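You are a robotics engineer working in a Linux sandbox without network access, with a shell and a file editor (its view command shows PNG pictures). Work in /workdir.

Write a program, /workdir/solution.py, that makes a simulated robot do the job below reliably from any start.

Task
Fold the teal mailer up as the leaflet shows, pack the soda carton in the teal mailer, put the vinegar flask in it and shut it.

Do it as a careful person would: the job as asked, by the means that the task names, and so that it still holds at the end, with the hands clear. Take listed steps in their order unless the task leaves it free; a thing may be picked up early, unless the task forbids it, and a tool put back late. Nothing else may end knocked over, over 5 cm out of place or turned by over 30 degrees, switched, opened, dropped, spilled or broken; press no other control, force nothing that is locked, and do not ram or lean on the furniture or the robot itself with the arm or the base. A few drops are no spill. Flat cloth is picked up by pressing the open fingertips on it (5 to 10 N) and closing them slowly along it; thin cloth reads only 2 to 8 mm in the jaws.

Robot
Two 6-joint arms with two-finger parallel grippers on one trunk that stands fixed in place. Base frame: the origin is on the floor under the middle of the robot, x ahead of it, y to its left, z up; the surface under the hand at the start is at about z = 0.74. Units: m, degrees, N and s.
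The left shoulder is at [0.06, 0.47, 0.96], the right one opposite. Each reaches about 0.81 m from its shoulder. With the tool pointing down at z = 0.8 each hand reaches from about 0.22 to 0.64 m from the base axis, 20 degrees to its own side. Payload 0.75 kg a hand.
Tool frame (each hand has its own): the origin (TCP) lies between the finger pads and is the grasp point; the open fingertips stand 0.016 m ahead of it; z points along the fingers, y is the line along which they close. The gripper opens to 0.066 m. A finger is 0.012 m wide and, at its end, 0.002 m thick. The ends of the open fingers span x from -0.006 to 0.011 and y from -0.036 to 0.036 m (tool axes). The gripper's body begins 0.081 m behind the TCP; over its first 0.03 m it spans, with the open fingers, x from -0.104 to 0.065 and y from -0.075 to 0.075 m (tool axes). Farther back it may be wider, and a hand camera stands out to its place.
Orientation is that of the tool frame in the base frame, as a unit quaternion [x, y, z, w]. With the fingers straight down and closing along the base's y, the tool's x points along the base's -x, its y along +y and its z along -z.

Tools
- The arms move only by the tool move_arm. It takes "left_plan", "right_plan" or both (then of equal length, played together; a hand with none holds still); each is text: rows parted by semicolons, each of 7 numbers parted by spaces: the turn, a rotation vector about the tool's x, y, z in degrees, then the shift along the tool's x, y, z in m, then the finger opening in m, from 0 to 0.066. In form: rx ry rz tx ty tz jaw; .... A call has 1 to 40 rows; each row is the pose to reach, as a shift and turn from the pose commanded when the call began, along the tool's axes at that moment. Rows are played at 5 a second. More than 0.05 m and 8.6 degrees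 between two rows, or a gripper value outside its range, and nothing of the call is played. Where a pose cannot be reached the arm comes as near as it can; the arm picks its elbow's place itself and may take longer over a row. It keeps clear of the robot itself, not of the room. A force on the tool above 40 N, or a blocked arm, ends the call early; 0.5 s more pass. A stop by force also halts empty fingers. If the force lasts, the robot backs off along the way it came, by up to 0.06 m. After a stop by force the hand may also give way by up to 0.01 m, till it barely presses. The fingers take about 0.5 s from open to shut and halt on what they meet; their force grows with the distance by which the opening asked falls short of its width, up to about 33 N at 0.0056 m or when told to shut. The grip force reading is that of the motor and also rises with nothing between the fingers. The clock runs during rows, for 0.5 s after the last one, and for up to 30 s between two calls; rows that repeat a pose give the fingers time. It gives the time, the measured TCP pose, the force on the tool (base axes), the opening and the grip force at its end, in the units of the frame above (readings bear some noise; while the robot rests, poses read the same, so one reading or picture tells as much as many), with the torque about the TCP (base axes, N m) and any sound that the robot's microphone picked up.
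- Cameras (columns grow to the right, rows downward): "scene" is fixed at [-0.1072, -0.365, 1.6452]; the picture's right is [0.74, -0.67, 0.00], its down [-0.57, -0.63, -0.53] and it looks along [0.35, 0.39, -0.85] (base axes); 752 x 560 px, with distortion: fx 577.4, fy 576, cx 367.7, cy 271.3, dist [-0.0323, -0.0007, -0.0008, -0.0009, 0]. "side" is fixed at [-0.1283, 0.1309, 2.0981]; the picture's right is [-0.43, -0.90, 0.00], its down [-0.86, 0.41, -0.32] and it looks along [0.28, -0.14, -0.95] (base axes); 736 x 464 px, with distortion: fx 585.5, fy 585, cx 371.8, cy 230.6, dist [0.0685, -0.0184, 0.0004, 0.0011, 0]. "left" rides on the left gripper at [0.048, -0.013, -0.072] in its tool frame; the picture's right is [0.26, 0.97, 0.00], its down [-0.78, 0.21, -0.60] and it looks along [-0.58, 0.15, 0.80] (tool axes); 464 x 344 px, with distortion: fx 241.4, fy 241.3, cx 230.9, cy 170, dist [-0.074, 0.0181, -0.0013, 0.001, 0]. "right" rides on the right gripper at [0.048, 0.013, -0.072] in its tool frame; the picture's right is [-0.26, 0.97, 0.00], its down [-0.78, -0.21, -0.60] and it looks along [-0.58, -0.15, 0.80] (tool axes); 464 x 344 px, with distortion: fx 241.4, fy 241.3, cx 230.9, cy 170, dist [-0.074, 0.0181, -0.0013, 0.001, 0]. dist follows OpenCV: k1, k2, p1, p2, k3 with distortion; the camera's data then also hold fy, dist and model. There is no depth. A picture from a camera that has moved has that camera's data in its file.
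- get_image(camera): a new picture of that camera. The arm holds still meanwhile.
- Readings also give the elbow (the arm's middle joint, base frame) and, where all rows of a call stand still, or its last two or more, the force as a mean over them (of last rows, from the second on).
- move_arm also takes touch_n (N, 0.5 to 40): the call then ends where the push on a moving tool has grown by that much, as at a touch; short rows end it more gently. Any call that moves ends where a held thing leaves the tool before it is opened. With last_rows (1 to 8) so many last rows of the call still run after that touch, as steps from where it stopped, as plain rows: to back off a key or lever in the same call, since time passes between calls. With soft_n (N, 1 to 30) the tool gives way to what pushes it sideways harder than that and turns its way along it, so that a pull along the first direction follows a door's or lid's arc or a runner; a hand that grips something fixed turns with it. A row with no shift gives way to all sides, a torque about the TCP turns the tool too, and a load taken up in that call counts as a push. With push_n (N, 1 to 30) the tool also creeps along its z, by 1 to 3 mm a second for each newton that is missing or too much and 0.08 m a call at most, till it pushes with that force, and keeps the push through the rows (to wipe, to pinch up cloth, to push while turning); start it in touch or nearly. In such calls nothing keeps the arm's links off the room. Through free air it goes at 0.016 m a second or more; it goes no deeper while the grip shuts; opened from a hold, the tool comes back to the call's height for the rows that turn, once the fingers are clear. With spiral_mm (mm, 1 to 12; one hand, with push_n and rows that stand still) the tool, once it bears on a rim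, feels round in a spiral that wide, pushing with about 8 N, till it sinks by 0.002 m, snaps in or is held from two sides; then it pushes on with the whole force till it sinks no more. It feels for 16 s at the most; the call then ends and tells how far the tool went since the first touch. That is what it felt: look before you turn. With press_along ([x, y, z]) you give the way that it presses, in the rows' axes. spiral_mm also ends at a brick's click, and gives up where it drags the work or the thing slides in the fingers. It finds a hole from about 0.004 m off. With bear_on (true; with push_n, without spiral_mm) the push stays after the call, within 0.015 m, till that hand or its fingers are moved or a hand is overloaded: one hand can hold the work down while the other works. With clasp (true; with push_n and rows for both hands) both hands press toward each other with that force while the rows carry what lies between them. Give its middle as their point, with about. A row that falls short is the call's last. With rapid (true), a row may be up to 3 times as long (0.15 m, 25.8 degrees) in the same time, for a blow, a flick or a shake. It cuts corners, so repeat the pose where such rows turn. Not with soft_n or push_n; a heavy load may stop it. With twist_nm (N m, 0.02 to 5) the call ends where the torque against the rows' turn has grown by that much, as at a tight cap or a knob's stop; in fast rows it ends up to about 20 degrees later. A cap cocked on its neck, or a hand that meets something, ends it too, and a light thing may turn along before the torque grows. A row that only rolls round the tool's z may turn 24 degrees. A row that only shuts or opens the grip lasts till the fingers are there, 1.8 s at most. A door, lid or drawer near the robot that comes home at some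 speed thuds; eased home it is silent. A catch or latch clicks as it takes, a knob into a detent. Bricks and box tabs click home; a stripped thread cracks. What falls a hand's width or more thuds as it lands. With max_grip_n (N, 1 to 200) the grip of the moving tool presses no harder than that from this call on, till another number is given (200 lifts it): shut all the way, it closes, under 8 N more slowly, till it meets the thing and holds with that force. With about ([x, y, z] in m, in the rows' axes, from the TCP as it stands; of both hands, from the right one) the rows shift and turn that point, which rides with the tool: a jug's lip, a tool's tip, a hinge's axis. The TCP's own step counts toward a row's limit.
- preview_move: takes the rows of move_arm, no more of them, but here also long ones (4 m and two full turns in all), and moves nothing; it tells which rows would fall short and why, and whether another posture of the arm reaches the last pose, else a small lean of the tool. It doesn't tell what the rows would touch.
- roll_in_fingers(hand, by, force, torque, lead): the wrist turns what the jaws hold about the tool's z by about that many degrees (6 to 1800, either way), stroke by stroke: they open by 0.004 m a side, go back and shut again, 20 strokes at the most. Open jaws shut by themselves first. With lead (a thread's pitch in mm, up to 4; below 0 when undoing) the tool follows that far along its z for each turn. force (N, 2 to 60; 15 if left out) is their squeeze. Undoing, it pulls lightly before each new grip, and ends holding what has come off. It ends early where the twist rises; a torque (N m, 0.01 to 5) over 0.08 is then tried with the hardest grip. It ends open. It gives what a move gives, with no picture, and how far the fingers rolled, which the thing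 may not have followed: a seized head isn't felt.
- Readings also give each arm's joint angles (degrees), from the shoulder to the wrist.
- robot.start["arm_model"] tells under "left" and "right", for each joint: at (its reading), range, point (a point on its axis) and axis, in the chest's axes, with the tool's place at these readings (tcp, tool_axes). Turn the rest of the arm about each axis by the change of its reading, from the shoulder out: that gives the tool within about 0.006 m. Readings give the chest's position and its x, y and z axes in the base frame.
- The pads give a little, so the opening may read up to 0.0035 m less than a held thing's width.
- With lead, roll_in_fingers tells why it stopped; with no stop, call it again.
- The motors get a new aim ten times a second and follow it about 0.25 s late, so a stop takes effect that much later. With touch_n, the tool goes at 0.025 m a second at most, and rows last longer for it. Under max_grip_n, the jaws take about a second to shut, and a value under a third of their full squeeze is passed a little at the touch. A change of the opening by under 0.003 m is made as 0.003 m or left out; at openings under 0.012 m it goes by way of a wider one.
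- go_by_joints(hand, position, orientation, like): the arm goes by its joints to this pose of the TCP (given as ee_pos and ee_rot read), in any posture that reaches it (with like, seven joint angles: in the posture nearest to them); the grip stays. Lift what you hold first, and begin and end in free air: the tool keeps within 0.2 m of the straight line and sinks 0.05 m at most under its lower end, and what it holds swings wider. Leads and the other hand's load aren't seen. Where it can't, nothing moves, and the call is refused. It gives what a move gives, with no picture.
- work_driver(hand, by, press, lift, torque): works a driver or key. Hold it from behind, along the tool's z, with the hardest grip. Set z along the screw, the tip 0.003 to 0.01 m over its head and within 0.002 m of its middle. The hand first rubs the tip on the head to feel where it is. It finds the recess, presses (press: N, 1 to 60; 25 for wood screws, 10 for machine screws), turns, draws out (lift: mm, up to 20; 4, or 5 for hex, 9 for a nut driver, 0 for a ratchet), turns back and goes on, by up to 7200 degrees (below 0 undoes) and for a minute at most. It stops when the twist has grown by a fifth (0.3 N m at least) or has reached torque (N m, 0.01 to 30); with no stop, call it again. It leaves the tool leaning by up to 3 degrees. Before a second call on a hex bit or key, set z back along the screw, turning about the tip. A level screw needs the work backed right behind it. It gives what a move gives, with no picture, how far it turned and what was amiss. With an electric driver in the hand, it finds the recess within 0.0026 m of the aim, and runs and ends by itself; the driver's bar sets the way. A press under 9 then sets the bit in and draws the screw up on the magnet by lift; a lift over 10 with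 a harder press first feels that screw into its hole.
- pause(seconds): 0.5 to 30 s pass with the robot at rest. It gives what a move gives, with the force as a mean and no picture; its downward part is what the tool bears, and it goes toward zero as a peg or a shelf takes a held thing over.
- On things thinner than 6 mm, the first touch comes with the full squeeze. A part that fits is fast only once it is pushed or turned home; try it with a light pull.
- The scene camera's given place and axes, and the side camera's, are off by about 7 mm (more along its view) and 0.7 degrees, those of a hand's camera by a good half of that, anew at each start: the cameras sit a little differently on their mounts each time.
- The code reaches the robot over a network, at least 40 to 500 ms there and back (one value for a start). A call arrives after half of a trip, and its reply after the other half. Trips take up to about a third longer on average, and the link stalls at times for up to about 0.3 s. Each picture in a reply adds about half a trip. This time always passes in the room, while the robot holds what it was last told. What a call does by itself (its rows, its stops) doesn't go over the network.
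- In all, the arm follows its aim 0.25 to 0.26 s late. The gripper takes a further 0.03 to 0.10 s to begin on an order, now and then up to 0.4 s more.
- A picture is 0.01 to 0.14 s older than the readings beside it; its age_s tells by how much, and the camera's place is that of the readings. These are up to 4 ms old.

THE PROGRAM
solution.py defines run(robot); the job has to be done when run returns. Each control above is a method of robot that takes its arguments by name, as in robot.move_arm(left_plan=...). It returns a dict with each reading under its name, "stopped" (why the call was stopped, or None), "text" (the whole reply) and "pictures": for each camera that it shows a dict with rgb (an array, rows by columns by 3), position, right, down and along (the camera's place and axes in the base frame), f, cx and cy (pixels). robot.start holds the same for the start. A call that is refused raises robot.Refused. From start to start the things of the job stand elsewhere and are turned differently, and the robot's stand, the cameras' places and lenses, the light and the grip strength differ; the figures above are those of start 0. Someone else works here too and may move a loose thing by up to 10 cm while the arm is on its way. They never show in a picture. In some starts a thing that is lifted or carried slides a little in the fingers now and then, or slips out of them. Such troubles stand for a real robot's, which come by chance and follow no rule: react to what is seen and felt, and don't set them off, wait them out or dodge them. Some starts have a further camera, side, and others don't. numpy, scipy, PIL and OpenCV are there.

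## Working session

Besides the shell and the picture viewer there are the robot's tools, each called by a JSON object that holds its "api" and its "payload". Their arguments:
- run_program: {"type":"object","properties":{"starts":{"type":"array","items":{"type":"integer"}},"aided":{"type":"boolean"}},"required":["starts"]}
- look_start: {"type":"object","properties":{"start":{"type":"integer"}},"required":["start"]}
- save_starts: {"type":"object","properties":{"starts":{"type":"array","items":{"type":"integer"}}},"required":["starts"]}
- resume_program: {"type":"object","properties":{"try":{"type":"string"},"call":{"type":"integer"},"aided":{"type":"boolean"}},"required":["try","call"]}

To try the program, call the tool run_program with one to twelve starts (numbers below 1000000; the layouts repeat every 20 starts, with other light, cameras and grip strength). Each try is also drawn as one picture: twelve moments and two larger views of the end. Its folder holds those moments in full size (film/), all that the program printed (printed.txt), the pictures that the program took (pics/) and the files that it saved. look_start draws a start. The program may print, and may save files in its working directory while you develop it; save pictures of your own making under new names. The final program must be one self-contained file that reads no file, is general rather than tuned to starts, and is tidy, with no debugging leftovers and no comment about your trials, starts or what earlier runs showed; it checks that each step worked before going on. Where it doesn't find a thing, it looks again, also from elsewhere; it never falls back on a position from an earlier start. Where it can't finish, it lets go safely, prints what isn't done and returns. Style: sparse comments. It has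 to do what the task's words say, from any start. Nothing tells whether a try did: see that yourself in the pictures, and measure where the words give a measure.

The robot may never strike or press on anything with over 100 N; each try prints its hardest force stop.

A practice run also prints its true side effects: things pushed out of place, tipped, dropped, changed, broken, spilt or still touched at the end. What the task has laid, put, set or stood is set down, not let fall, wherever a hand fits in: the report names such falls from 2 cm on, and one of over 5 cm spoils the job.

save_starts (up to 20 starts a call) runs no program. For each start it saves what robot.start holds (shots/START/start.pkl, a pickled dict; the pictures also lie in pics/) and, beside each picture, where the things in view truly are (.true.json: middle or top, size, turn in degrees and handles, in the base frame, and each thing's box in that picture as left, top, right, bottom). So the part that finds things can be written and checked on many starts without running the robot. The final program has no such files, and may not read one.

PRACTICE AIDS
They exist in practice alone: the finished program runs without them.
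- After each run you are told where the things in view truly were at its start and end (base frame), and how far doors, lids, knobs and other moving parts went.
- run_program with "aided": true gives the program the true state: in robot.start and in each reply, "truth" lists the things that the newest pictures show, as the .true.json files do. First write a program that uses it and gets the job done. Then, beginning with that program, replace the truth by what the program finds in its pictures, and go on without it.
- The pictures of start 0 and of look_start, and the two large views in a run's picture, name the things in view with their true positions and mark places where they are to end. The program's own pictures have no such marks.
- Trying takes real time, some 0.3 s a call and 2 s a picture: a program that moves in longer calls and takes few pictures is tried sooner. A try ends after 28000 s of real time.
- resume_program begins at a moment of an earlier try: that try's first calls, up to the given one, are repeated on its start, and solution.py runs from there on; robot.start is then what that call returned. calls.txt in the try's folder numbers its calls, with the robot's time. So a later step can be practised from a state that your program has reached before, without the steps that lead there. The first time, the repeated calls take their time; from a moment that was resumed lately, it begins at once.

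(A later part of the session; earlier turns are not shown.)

```bash
cd /workdir; ls dev; wc -l dev/*.py solution.py
```

```text
cal6.pkl
cal9.pkl
calfit.py
calmodel.py
check.py
devlib.py
dry.py
dry.sh
ex.py
extra.py
fric.py
ft.py
head.py
job.py
kin_check.py
lib0.py
log.sh
mk.sh
model.py
mont.py
mosaic.py
motion.py
old
outline0.py
steps.py
stiff.py
stiff2.py
sub.py
sum.sh
tab.py
tt.py
vis0.py
vision.py
vt.py
x.sh
    52 dev/calfit.py
    33 dev/calmodel.py
    71 dev/check.py
   114 dev/devlib.py
    64 dev/dry.py
    25 dev/ex.py
     7 dev/extra.py
    29 dev/fric.py
    17 dev/ft.py
    14 dev/head.py
   380 dev/job.py
    12 dev/kin_check.py
    98 dev/lib0.py
   100 dev/model.py
    20 dev/mont.py
    29 dev/mosaic.py
   250 dev/motion.py
    41 dev/outline0.py
   284 dev/steps.py
    16 dev/stiff.py
    18 dev/stiff2.py
     9 dev/sub.py
    20 dev/tab.py
    14 dev/tt.py
    27 dev/vis0.py
   304 dev/vision.py
    51 dev/vt.py
  1441 solution.py
  3540 total
```

```bash
cd /workdir; cat dev/motion.py dev/model.py
```

```text
import math
import re
from contextlib import suppress
from copy import copy
from functools import partial

import cv2
import numpy as np
from scipy.ndimage import map_coordinates
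from scipy.spatial.transform import Rotation

X, Y, Z = np.eye(3)
SIDES = {'left': 1, 'right': -1}
OPEN = 0.066
TIP = np.array([0.0025, 0.0, 0.016])
LINKS = np.array([[0, 0, 0], [0, 0, 0], [0.0596, 0, 0.3], [0, 0, 0.2], [0, 0, 0.1], [0, 0, 0.1998]])
LIMITS = np.radians([[-175, 175], [-104, 70], [13, 178], [-175, 175], [-105, 126], [-175, 175]])
STIFFNESS = np.array([72.0, 230.0, 220.0, 55.0, 110.0, 10.0])
FRICTION = np.radians([0.25, 0.22, 0.20, 0.08, 0.08, 0.28])
FRICTION_PER_LOAD = np.radians([0.0, 0.068, 0.07, 0.0, 0.0, 0.0])
SAG_PER_LOAD = np.radians([0.0, 0.15, 0.14, 1.3, 0.5, 0.0])


def unit(v):
    v = np.asarray(v, float)
    return v / np.linalg.norm(v)


def mm(*values):
    return np.array(values, float) / 1000


def polar(radius, degrees):
    return radius * math.cos(math.radians(degrees)), radius * math.sin(math.radians(degrees))


def rotvec(v):
    return cv2.Rodrigues(np.asarray(v, float))[0]


def turn(axis, degrees):
    return rotvec(unit(axis) * math.radians(degrees))


def vector_of(R):
    return Rotation.from_matrix(R).as_rotvec()


def frame(z, y):
    """Tool axes with the fingers along z, closing as nearly as may be along y."""
    z = unit(z)
    y = unit(y - z * np.dot(y, z))
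    return np.column_stack([np.cross(y, z), y, z])


def upright(facing, lean=(0, 0)):
    """Tool axes with the fingers down and the camera at that bearing, then with the wrist leant toward x and y."""
    return rotvec(np.radians([-lean[1], lean[0], 0.0])) @ turn(Z, facing) @ np.diag([1.0, -1.0, -1.0])


def forward(side, q):
    """TCP, tool axes, joint points and joint axes at the joint angles q."""
    R, p = np.eye(3), np.array([0.06, 0.47 * side, 0.96])
    points, axes = [], []
    for link, axis, angle in zip(LINKS, (-side * Z, Y, Y, -side * Z, Y, -side * Z), q):
        p = p + R @ link
        points.append(p)
        axes.append(R @ axis)
        R = R @ rotvec(axis * angle)
    return p, R, np.array(points), np.array(axes)


def inverse(side, p, R):
    """Joint angles for a tool pose, or None if it is too far away."""
    w = p - LINKS[5, 2] * R[:, 2] - [0.06, 0.47 * side, 0.96]
    upper, fore, crook = math.hypot(0.0596, 0.3), 0.3, math.atan2(0.0596, 0.3)
    cosine = (w @ w - upper ** 2 - fore ** 2) / (2 * upper * fore)
    if abs(cosine) > 1:
        return None
    bend, yaw = math.acos(cosine), math.atan2(w[1], w[0])
    shoulder = (math.atan2(math.hypot(w[0], w[1]), w[2]) - crook
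                - math.atan2(fore * math.sin(bend), upper + fore * cosine))
    M = (rotvec(Z * yaw) @ rotvec(Y * (shoulder + bend + crook))).T @ R
    return np.array([-side * yaw, shoulder, bend + crook, -side * math.atan2(M[1, 2], M[0, 2]),
                     math.acos(np.clip(M[2, 2], -1, 1)), -side * math.atan2(M[2, 1], -M[2, 0])])


def torques(side, q, point, force):
    _, _, points, axes = forward(side, q)
    return np.einsum('ij,ij->i', axes, np.cross(point - points, force))


def own_weight(side, q):
    p, R, points, _ = forward(side, q)
    masses = (0.81, points[2], 2), (0.56, points[4], 3), (0.84, p + R @ mm(-15, 0, -90), 6)
    return sum(torques(side, q, at, -9.81 * mass * Z) * (np.arange(6) < joints) for mass, at, joints in masses)


def camera_pose(picture):
    axes = np.column_stack([picture['right'], picture['down'], picture['along']])
    return np.array(picture['position']), Rotation.from_matrix(axes).as_matrix()


class Failed(Exception):
    pass


class Aim:
    """Where a hand is meant to be: the point midway between its fingertips, its axes, opening and push."""

    def __init__(self, p, R, jaw=0.0, force=(0, 0, 0)):
        self.p, self.R, self.jaw, self.force = np.array(p, float), R, jaw, np.array(force, float)

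    def but(self, **changes):
        return Aim(**{**vars(self), **changes})

    def shifted(self, by):
        return self.but(p=self.p + by, force=(0, 0, 0))

    def toward(self, other, part):
        mix = lambda a, b: a + (b - a) * part
        R = self.R @ rotvec(vector_of(self.R.T @ other.R) * part)
        return Aim(mix(self.p, other.p), R, mix(self.jaw, other.jaw), mix(self.force, other.force))


class Arm:
    """One arm, with its joints' zero errors, sag and friction allowed for."""

    def __init__(self, name, reading):
        self.name, self.side = name, SIDES[name]
        self.zero, self.mount, self.trim, self.drag = np.zeros((4, 6))
        self.read(reading)
        R, (p, axes) = Rotation.from_quat(reading[name + '_ee_rot']).as_matrix(), camera_pose(reading['pictures'][name])
        self.camera = R.T @ (p - reading[name + '_ee_pos']), R.T @ axes
        self.wanted, self.sense = self.q, np.zeros(6)
        self.aim = Aim(*self.tip(), self.width)
        self.halt()

    def read(self, reading):
        self.q = np.radians(np.delete(reading[self.name + '_joint angles'], 2))
        self.width = reading[self.name + '_gripper_width']

    def halt(self):
        self.commanded = self.q - SAG_PER_LOAD * own_weight(self.side, self.q)

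    def learn(self):
        """At rest in free air, what the joints fall short by corrects the allowance for sag and friction."""
        short = 0.3 * np.clip(self.wanted - self.q, -0.01, 0.01)
        self.trim = np.clip(self.trim + short, -0.02, 0.02)
        self.drag = np.clip(self.drag + 0.5 * short * self.sense, -FRICTION, 0.006)

    def tip(self):
        p, R = forward(self.side, self.q + self.zero)[:2]
        return p + R @ TIP, R

    def joints_for(self, aim):
        q = inverse(self.side, aim.p - aim.R @ TIP, aim.R)
        return None if q is None else q - self.zero

    def swing(self, start, end):
        """Aims from start to end with every joint turning evenly, so that the wrist never winds up."""
        a, b = self.joints_for(start), self.joints_for(end)
        if a is None or b is None:
            raise Failed(f'the {self.name} hand cannot reach {end.p.round(3)}')
        way = []
        for part in np.linspace(0, 1, 2 + int(np.abs(b - a).max() / 0.35))[1:]:
            p, R = forward(self.side, a + (b - a) * part + self.zero)[:2]
            way.append(start.toward(end, part).but(R=R))
        return way

    def over(self, aim, height):
        """A way to the aim that crosses at the given height."""
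        up, across = (a.shifted(Z * max(0.0, height - a.p[2])) for a in (self.aim, aim))
        return [up, *self.swing(up, across), aim]

    def rows(self, aims):
        p0, R0 = forward(self.side, self.commanded)[:2]
        rows = []
        for aim in aims:
            q = self.joints_for(aim)
            if q is None:
                raise Failed(f'the {self.name} hand cannot reach {aim.p.round(3)}')
            self.sense = np.clip(self.sense + (q - self.wanted) / math.radians(0.15), -1, 1)
            weight, push = own_weight(self.side, q), torques(self.side, q, aim.p, aim.force)
            friction = FRICTION + self.drag + FRICTION_PER_LOAD * np.abs(weight - push)
            self.wanted, self.aim = q, aim
            self.commanded = q + self.trim - SAG_PER_LOAD * weight + friction * self.sense + push / STIFFNESS
            if np.any(self.commanded < LIMITS[:, 0] + 0.01) or np.any(self.commanded > LIMITS[:, 1] - 0.01):
                raise Failed(f'the {self.name} hand cannot reach {aim.p.round(3)} {np.degrees(self.commanded).round()}')
            p, R = forward(self.side, self.commanded)[:2]
            row = [*np.degrees(vector_of(R0.T @ R)), *(R0.T @ (p - p0)), min(max(aim.jaw, 0.0), OPEN)]
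            rows.append(' '.join(f'{value:.5f}' for value in row))
        return '; '.join(rows)


class Rig:
    def __init__(self, robot):
        self.robot = robot
        self.arms = {name: Arm(name, robot.start) for name in SIDES}
        self.left, self.right = self.arms['left'], self.arms['right']
        self.left.other, self.right.other = self.right, self.left
        self.reply, self.clicks = robot.start, 0

    def take(self, reply):
        self.reply = reply
        self.clicks += str(reply.get('heard')).count('click')
        for arm in self.arms.values():
            arm.read(reply)

    def wait(self, seconds):
        self.take(self.robot.pause(seconds=seconds))

    def picture(self, arm):
        reply = self.robot.get_image(camera=arm.name)
        self.clicks += str(reply.get('heard')).count('click')
        return reply['pictures'][arm.name]

    def move(self, ways, speed=0.15, spin=28.0, yielding=False, **options):
        """Plays each arm's list of aims; both arms reach their n-th aims together."""
        ways = {arm: [arm.aim] + list(way) for arm, way in ways.items()}
        legs = max(len(way) for way in ways.values())
        plans = {arm: [] for arm in ways}
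        for k in range(1, legs):
            ends = {arm: (way[min(k - 1, len(way) - 1)], way[min(k, len(way) - 1)]) for arm, way in ways.items()}
            count = max(1, *(math.ceil(5 * max(np.linalg.norm(b.p - a.p) / speed,
                                               math.degrees(np.linalg.norm(vector_of(a.R.T @ b.R))) / spin,
                                               np.linalg.norm(b.force - a.force) / 15.0) - 1e-6)
                             for a, b in ends.values()))
            for arm, (a, b) in ends.items():
                plans[arm] += [a.toward(b, (i + 1) / count) for i in range(count)]
        while any(plans.values()):
            after = {arm: copy(arm) for arm in plans}
            rows = {arm.name + '_plan': after[arm].rows(plan[:40]) for arm, plan in plans.items()}
            try:
                reply = self.robot.move_arm(**rows, **options)
            except self.robot.Refused as refusal:
                raise Failed(f'a move was refused: {refusal}') from refusal
            for arm, moved in after.items():
                arm.aim, arm.wanted, arm.commanded, arm.sense = moved.aim, moved.wanted, moved.commanded, moved.sense
            self.take(reply)
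            why, done = reply['stopped'] or next((key for key in reply if 'out of reach' in key), None), 40
            if why:
                for arm in self.arms.values():
                    arm.halt()
                if not (yielding and 'left the tool' in why):
                    raise Failed(f'a move ended early: {why}')
                count = len(next(iter(plans.values())))
                done = min(int(re.search(r'row (\d+)|$', why).group(1) or 40), count - 1)
                plans = {arm: plans.get(arm, [arm.aim] * count) for arm in self.arms.values()}
            plans = {arm: plan[done:] for arm, plan in plans.items()}


def mirrored(half):
    return half + [(x, -y) for x, y in half[::-1]]


def blank():
    """The mailer's panels in mm, as it lies flat: parent, a point of the crease, its axis and the outline."""
    panels = {
        'base': (None, (56.5, 0), Y, mirrored([(-56.5, 93), (56.5, 93)])),
        'front': ('base', (-56.5, 0), Y, mirrored([(-115, 91.5), (-56.5, 91.5)])),
        'back': ('base', (56.5, 0), -Y, mirrored([(56.5, 91.5), (115, 91.5)])),
        'lid': ('back', (115, 0), -Y, mirrored([(115, 84), (225.5, 84)])),
        'tuck': ('lid', (225.5, 0), -Y, mirrored([(225.5, 78), (260, 78), (273, 72), (278.5, 60)])),
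    }
    sides = {
        'front ear': ('front', 90, [(-60, 90), (-113, 90), (-111, 118), (-98, 142.5), (-64, 142.5), (-60, 138.5)]),
        'back ear': ('back', 90, [(60, 90), (60, 138.5), (64, 142.5), (98, 142.5), (111, 118), (113, 90)]),
        'wing': ('lid', 82, [(117.5, 82), (121.5, 96), (130, 108), (146, 121.5), (165, 132.5), (200.5, 132.5), (218.5, 82)]),
        'outer': ('base', 93, [(-57.5, 93), (-57.5, 152), (57.5, 152), (57.5, 93)]),
        'top': ('outer', 152, [(-54, 152), (-54, 159), (54, 159), (54, 152)]),
        'inner': ('top', 159, [(-54, 159), (-50, 216), (50, 216), (54, 159)]),
    }
    for side in (1, -1):
        for name, (parent, y, outline) in sides.items():
            panels[name, side] = ((parent, side) if parent in sides else parent, (0, side * y), side * X,
                                  [(x, side * y) for x, y in outline[::side]])
    return {name: (parent, mm(*point, 0), axis, np.array([mm(x, y, 0) for x, y in outline]))
            for name, (parent, point, axis, outline) in panels.items()}


CARD = 0.003
PANELS = blank()
WALL = 'outer', 'top', 'inner'
LATCHED = {'outer': 90, 'top': 84, 'inner': 96, 'front ear': 90, 'back ear': 90}


class Mailer:
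    """Where the mailer lies and how far each crease is folded, in degrees."""

    def __init__(self, p, yaw=0.0):
        self.p, self.yaw = np.array(p, float), yaw
        self.angles = dict.fromkeys(PANELS, 0.0)

    @property
    def R(self):
        return turn(Z, self.yaw)

    def at(self, x, y, z):
        """A place given in mm from the middle of the base's underside."""
        return self.p + self.R @ mm(x, y, z)

    def frames(self):
        frames = {}
        for name, (parent, point, axis, _) in PANELS.items():
            R, p = frames[parent] if parent else (self.R, self.p + Z * CARD / 2)
            fold = turn(axis, self.angles[name])
            frames[name] = R @ fold, p + R @ (point - fold @ point)
        return frames

    def aim(self, place, facing, lean=(0, 0), jaw=0.0, force=(0, 0, 0)):
        """A hand pose in the mailer's axes: the camera's side faces that bearing, the wrist leans by so many degrees."""
        return Aim(self.at(*place), self.R @ upright(facing, lean), jaw / 1000, self.R @ np.array(force, float))

    def folded(self, angles):
        other = Mailer(self.p, self.yaw)
        other.angles = {**self.angles, **angles}
        return other

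    def carried(self, aim, panel, other):
        """The aim of a hand that holds the panel, once the mailer has become the other."""
        (R0, p0), (R1, p1) = self.frames()[panel], other.frames()[panel]
        return aim.but(p=p1 + R1 @ R0.T @ (aim.p - p0), R=R1 @ R0.T @ aim.R)


def corners(x, y, z):
    return np.array([(a, b, c) for a in x for b in y for c in z]) / 1000


class Item:
    """A thing to pack, as solids of one colour each; the first colour is the one that gives it away."""

    def __init__(self, name, width, least_likeness, parts):
        self.name, self.width, self.least_likeness, self.parts = name, width, least_likeness, parts
        self.p, self.yaw = None, 0.0

    def outline(self):
        return np.vstack(self.solids(self.p, self.yaw))

    def solids(self, p, yaw):
        return [p + part @ turn(Z, yaw).T for part in self.parts.values()]


def carton():
    return Item('soda carton', 55, 1.15, {'yellow': corners((-45, 45), (-27.5, 27.5), (0, 30))})


def flask():
    body = np.vstack([corners((-48, 30), (-20, 20), (3, 21)), corners((-45, 27), (-23, 23), (3, 21))])
    return Item('vinegar flask', 46, 0.85, {'green': corners((32, 48), (-8, 8), (6, 18)), 'white': body})
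```

```bash
cd /workdir; cat dev/vision.py
```

```text
def slabs():
    """Each panel as bounding planes (normal, offset, whether teal), and points along its edges with their direction."""
    planes, rims = np.zeros((len(PANELS), 10, 5)), []
    for k, (name, (_, _, _, outline)) in enumerate(PANELS.items()):
        creases = [(point, axis) for other, (parent, point, axis, _) in PANELS.items() if name in (other, parent)]
        planes[k], planes[k, 1] = (*Z, CARD / 2, 1), (*-Z, CARD / 2, 1)
        for i, (a, b) in enumerate(zip(outline, np.roll(outline, -1, 0))):
            along, length = unit(b - a), np.linalg.norm(b - a)
            out = np.cross(along, Z) * np.sign(np.cross(along, Z) @ (a - outline.mean(0)))
            creased = any(np.abs(np.cross([a - point, b - point], axis)).max() < 1e-6 for point, axis in creases)
            planes[k, i + 2] = *out, out @ a, creased
            rims += [(k, *(a + along * s + Z * z), *along)
                     for s in np.arange(0.003, length - 0.002, 0.004) for z in (-CARD / 2, CARD / 2)]
    rims = np.array(rims)
    return planes, rims[:, 0].astype(int), rims[:, 1:4], rims[:, 4:]


PLANES, RIM_PANEL, RIM_POINT, RIM_ALONG = slabs()


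def hand_parts(arm):
    """The corners of the fingers, their rail and the cameras, where the hand now is."""
    p, R = arm.tip()
    finger = np.vstack([corners((-4, 5), (0, 2), (0,)), corners((-18, 23), (0, 24), (-68, -90))]) + Y * arm.width / 2
    body = corners((-36, 20), (-75, 75), (-91, -121)), corners((-113, 63), (-30, 30), (-80, -216))
    return [p + part @ R.T for part in (finger, finger * (1, -1, 1), *body)]


def stacked(box):
    return (np.array(part) for part in zip(*box.frames().values()))


def rim_points(box):
    R, p = stacked(box)
    return np.einsum('nij,nj->ni', R[RIM_PANEL], RIM_POINT) + p[RIM_PANEL]


class View:
    """A picture from a hand's camera, freed of distortion."""

    def __init__(self, arm, picture):
        self.arm = arm
        self.K = np.array([[picture['f'], 0, picture['cx']], [0, picture.get('fy', picture['f']), picture['cy']], [0, 0, 1]])
        straight = cv2.undistort(np.float32(picture['rgb']), self.K, np.array(picture.get('dist', np.zeros(5))))
        self.channels = red, green, blue = cv2.split(cv2.GaussianBlur(straight, (0, 0), 0.6))
        self.tint, light = green + blue - 2 * red, red + green + blue + 20
        self.teal = self.tint / light
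        self.colours = {'yellow': ramp((np.minimum(red, green) - blue) / light, 0.08, 0.15),
                        'green': ramp((green - np.maximum(red, blue)) / light, 0.045, 0.09),
                        'white': ramp(self.teal, -0.11, 0.01) * ramp(self.teal, 0.22, 0.15) * ramp(light, 150, 260)}
        self.hidden = np.zeros(red.shape, np.uint8)
        p, axes = camera_pose(picture)
        R = axes @ arm.camera[1].T
        self.q = inverse(arm.side, p - R @ arm.camera[0], R)
        self.place()

    def place(self):
        arm = self.arm
        p, R = forward(arm.side, self.q + arm.zero)[:2]
        self.p, self.R = p + R @ (arm.camera[0] + arm.mount[:3]), R @ rotvec(arm.mount[3:]) @ arm.camera[1]

    def pixels(self, points):
        seen = (points - self.p) @ self.R
        return (seen[..., :2] / np.maximum(seen[..., 2:], 0.005)) * self.K.diagonal()[:2] + self.K[:2, 2]

    def cover(self, solids, shrink=1):
        """The pixels that convex solids, given by their corners, take up."""
        mask = np.zeros(self.hidden[::shrink, ::shrink].shape, np.uint8)
        for solid in solids:
            cv2.fillConvexPoly(mask, cv2.convexHull(np.int32(np.rint(self.pixels(solid) / shrink))), 1)
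        return mask

    def hide(self, solids, margin):
        self.hidden = cv2.dilate(self.cover(solids), cv2.getStructuringElement(cv2.MORPH_ELLIPSE, (2 * margin + 1,) * 2))
        self.evidence = cv2.blur(np.clip((self.teal - 0.19) / 0.05, -1, 1) * (1 - self.hidden), (3, 3))[::2, ::2]

    def cast(self, box, points):
        """How far beyond each point its sight line meets the mailer, and whether on a teal face."""
        R, p = stacked(box)
        normals = np.einsum('kij,knj->kni', R, PLANES[..., :3])
        room = PLANES[..., 3] + np.einsum('kni,ki->kn', normals, p - self.p)
        distance = np.linalg.norm(points - self.p, axis=1)
        rays = (points - self.p) / distance[:, None]
        nearest, teal = np.full(len(points), np.inf), np.zeros(len(points), bool)
        for k in range(len(PLANES)):
            slope = normals[k] @ rays.T + 1e-12
            reach = room[k, :, None] / slope
            entries = np.where(slope < 0, reach, 0)
            entry = entries.max(0)
            hit = (entry < np.where(slope > 0, reach, np.inf).min(0)) & (entry < nearest)
            nearest[hit], teal[hit] = entry[hit], PLANES[k, entries[:, hit].argmax(0), 4]
        return nearest - distance, teal

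    def borders(self, box, which=None):
        """The rim points at which teal should end in this picture, their pixels, and the way out of the teal."""
        which = np.arange(len(RIM_PANEL)) if which is None else which
        points = rim_points(box)[which]
        free = sample(self.hidden, self.pixels(points), 1) == 0
        which, points = which[free], points[free]
        along = np.einsum('nij,nj->ni', next(stacked(box))[RIM_PANEL[which]], RIM_ALONG[which])
        across = np.cross(along, points - self.p)
        across *= 0.0012 / np.linalg.norm(across, axis=1, keepdims=True)
        beyond, teal = (part.reshape(5, -1) for part in self.cast(box, np.vstack([points + k * across for k in (-2, -0.1, 0.1, 1, -1)])))
        forth = teal[0] & teal[1] & ~teal[2] & ~teal[3]
        back = teal[2] & teal[3] & ~teal[1] & ~teal[4]
        keep = (forth | back) & (beyond[1:3].min(0) > -0.002)
        at = self.pixels(points[keep])
        out = (self.pixels(points[keep] + along[keep] * 0.001) - at)[:, ::-1] * (1, -1)
        outward = self.pixels((points + np.where(forth, 1, -1)[:, None] * across)[keep]) - at
        out *= (np.sign((out * outward).sum(1)) / np.linalg.norm(out, axis=1))[:, None]
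        return which[keep], at, out

    def match(self, box, span):
        """For the borders, where teal does end within so many pixels."""
        which, at, out = self.borders(box)
        steps = np.arange(-span - 1.25, span + 1.3, 0.25)
        line = at[:, None] + steps[:, None] * out[:, None]
        teal, tint, hidden = sample(self.teal, line), sample(self.tint, line), sample(self.hidden, line, 1)
        valid = (teal[:, :-10] > 0.17) & (teal[:, :-10] - teal[:, 10:] > 0.07) & (hidden[:, 10:] == 0)
        drop = (tint[:, 2:-8] - tint[:, 8:-2]) * valid * (1 - 0.5 * (steps[5:-5] / (span + 3)) ** 2)
        found = drop.max(1) > 0
        return which[found], line[np.arange(len(at)), drop.argmax(1) + 5][found], out[found]

    def misses(self, points, match):
        which, at, out = match
        return ((self.pixels(points[which]) - at) * out).sum(1)


def ramp(values, low, high):
    return np.clip((values - low) / (high - low), 0, 1)


def sample(image, pixels, outside=0):
    return map_coordinates(image, [pixels[..., 1], pixels[..., 0]], order=1, cval=outside)


def settle(residuals, x, sigma, scale, rounds=3):
    """Robust Gauss-Newton steps on x, which is held near zero by its spreads."""
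    for _ in range(rounds):
        r = residuals(x)
        J = np.column_stack([(residuals(x + step) - r) * 100 for step in np.diag(sigma / 100)])
        weight = 0.3 / (scale ** 2 + r ** 2)
        H = J.T @ (J * weight[:, None]) + np.eye(len(x))
        x = x - sigma * np.linalg.solve(H, J.T @ (weight * r) + x / sigma)
    residuals(x)
    return x


def climb(score, x, steps, rounds=3):
    """The best x nearby, by ever smaller steps along each of its axes."""
    x, best = np.array(x, float), score(x)
    for k in range(rounds):
        moves, better = np.vstack([np.diag(steps), -np.diag(steps)]) / 2 ** k, True
        while better:
            better = False
            for move in moves:
                while (value := score(x + move)) > best:
                    x, best, better = x + move, value, True
    return x


def overlap(views, box):
    """How much more teal than anything else the mailer would cover in these pictures."""
    faces = [PANELS[name][3] @ R.T + p for name, (R, p) in box.frames().items()]
    return sum(float((view.evidence * view.cover(faces, 2)).sum()) for view in views)


def varied(box, x, names=()):
    other = box.folded({name: box.angles[name] + change for name, change in zip(names, x[3:])})
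    other.p[:2] += x[:2]
    other.yaw += x[2]
    return other


def search(views, box, reach=0.13):
    """The mailer, folded as it is, where it best covers the teal in the pictures."""
    score = lambda x: overlap(views, varied(box, x))
    shifts = np.arange(-reach, reach + 0.001, 0.026)
    places = sorted(((x, y, yaw) for x in shifts for y in shifts for yaw in (-25, 0, 25)), key=score)
    return varied(box, max((climb(score, x, (0.012, 0.012, 6)) for x in places[-5:]), key=score))


def refine(views, box, doubts, spans=(12, 7, 4, 2.5)):
    """The mailer with its place and its doubtful creases fitted to the edges in the pictures."""
    names = list(doubts)
    x, sigma = np.zeros(3 + len(names)), np.array([0.02, 0.02, 10, *doubts.values()])
    for span in spans:
        matches = [view.match(varied(box, x, names), span) for view in views]

        def residuals(x):
            points = rim_points(varied(box, x, names))
            return np.concatenate([view.misses(points, match) for view, match in zip(views, matches)])

        x = settle(residuals, x, sigma, span / 4)
    return varied(box, x, names)


def agreement(views, box, panels=PANELS):
    """How many border points of these panels should show, and the share of them that do."""
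    mine, points = np.array([name in panels for name in PANELS])[RIM_PANEL], rim_points(box)
    due = sum(mine[view.borders(box)[0]].sum() for view in views)
    matches = [view.match(box, 3) for view in views]
    shown = sum((mine[match[0]] & (np.abs(view.misses(points, match)) < 2)).sum() for view, match in zip(views, matches))
    return due, shown / max(due, 1)


def merit(views, box):
    due, share = agreement(views, box)
    return due * (share - 0.5) + overlap(views, box) / 20


def track(views, box, doubts, unsure):
    """The mailer as the pictures show it. Each group of unsure creases is tried in several states."""
    doubts = {**doubts, **{name: 15.0 for states in unsure for name in states[0]}}
    best = lambda guesses: max((refine(views, guess, doubts) for guess in guesses), key=lambda fit: merit(views, fit))
    fit = best([box, varied(box, climb(lambda x: overlap(views, varied(box, x)), np.zeros(3), (0.008, 0.008, 4)))])
    for lost in (False, True):
        if lost and agreement(views, fit)[1] > 0.75:
            break
        if lost:
            fit = best([fit, search(views, box)])
        for states in unsure:
            fit = best([fit, *map(fit.folded, states)])
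    return fit


def flat_match(view, box):
    """The edges of the flat blank in a picture whose camera's place is only roughly known."""
    box = varied(box, climb(lambda x: overlap([view], varied(box, x)), np.zeros(3), (0.016, 0.016, 4)))
    points, p, R, x = rim_points(box), view.p, view.R, np.zeros(6)
    for span in (20, 14, 9, 6, 4):
        match = view.match(box, span)

        def residuals(x):
            view.p, view.R = box.p + rotvec(x[3:]) @ (p - box.p) + x[:3], rotvec(x[3:]) @ R
            return view.misses(points, match)

        x = settle(residuals, x, np.repeat([0.015, 0.06], 3), span / 4)
    return view.match(box, 3)


def calibrate(views, box):
    """Fits the joints' zero errors, the cameras' mounts and the flat blank's place to pictures of it."""
    arms = list(dict.fromkeys(view.arm for view in views))
    sigma = np.concatenate([[0.05, 0.05, 10, 0.01], *[np.repeat([0.03, 0.004, 0.007], [6, 3, 3])] * len(arms)])
    x, matches = np.zeros(len(sigma)), [flat_match(view, box) for view in views]

    def placed(x):
        for arm, errors in zip(arms, x[4:].reshape(-1, 2, 6)):
            arm.zero, arm.mount = errors
        for view in views:
            view.place()
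        return Mailer(box.p + x[[0, 1, 3]], box.yaw + x[2])

    def residuals(x):
        points = rim_points(placed(x))
        return np.concatenate([view.misses(points, match) for view, match in zip(views, matches)])

    for scale, span in ((20, None), (3, 8), (1.5, 3), (0.8, None)):
        x = settle(residuals, x, sigma, scale)
        matches = [view.match(placed(x), span) for view in views] if span else matches
    return placed(x)


def likeness(view, item, x):
    """How well the item's colours and outline show, from 0 to 2, if it lies at x: its place and its yaw."""
    scores = []
    for colour, solid in zip(item.parts, item.solids(x[:3], x[3])):
        hull = cv2.convexHull(np.float32(view.pixels(solid)))[:, 0]
        hull = np.vstack([hull, hull[0]])
        run = np.r_[0, np.cumsum(np.linalg.norm(np.diff(hull, axis=0), axis=1))]
        count = int(np.linalg.norm(solid - solid[0], axis=1).max() * 1000)
        rim = np.column_stack([np.interp(np.arange(count) * run[-1] / count, run, axis) for axis in hull.T])
        out = (np.roll(rim, -1, 0) - np.roll(rim, 1, 0))[:, ::-1] * (1, -1)
        out /= np.linalg.norm(out, axis=1, keepdims=True) + 1e-9
        rings = np.array([rim - 1.3 * out, rim + 1.3 * out, rim - 3 * out, rim + 3 * out, (rim + rim.mean(0)) / 2])
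        step = np.diff(np.log([sample(channel, rings[:2]) + 10 for channel in view.channels]), axis=1)[:, 0]
        edge = np.tanh(3 * np.abs(step.mean(0)) + 12 * step.std(0))
        inside, outside, core = sample(view.colours[colour], rings[2:])
        seen = sample(view.hidden, rings, 1).max(0) == 0
        scores.append(np.where(seen, edge + (inside + core) / 2 - outside, 0.5))
    return np.concatenate(scores).mean()


def find(view, item, floor):
    """The item's likeliest place and yaw on the floor's level, starting from the patches of its first colour."""
    colour, part = next(iter(item.parts.items()))
    score, middle, guesses = partial(likeness, view, item), part.mean(0), []
    patches = np.uint8(view.colours[colour] > 0.6) & (1 - view.hidden)
    _, _, stats, centres = cv2.connectedComponentsWithStats(cv2.morphologyEx(patches, cv2.MORPH_OPEN, np.ones((3, 3))))
    for k in 1 + np.argsort(-stats[1:, 4])[:4]:
        ray = view.R @ np.linalg.solve(view.K, [*centres[k], 1])
        if ray[2] < -0.25:
            spot = view.p + ray * (floor + middle[2] - view.p[2]) / ray[2]
            guesses += [np.r_[spot - turn(Z, yaw) @ middle, yaw] for yaw in range(0, 360, 8)]
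    if not guesses:
        return 0, None
    for _ in range(3):
        x = max((climb(score, x, (0.004, 0.004, 0, 4), 4) for x in sorted(guesses, key=score)[-5:]), key=score)
        guesses = [x + np.r_[turn(Z, x[3]) @ mm(along, across, 0), yaw]
                   for along in range(-27, 28, 3) for across in range(-12, 13, 3) for yaw in (-3, 0, 3)]
    return score(x), x
```

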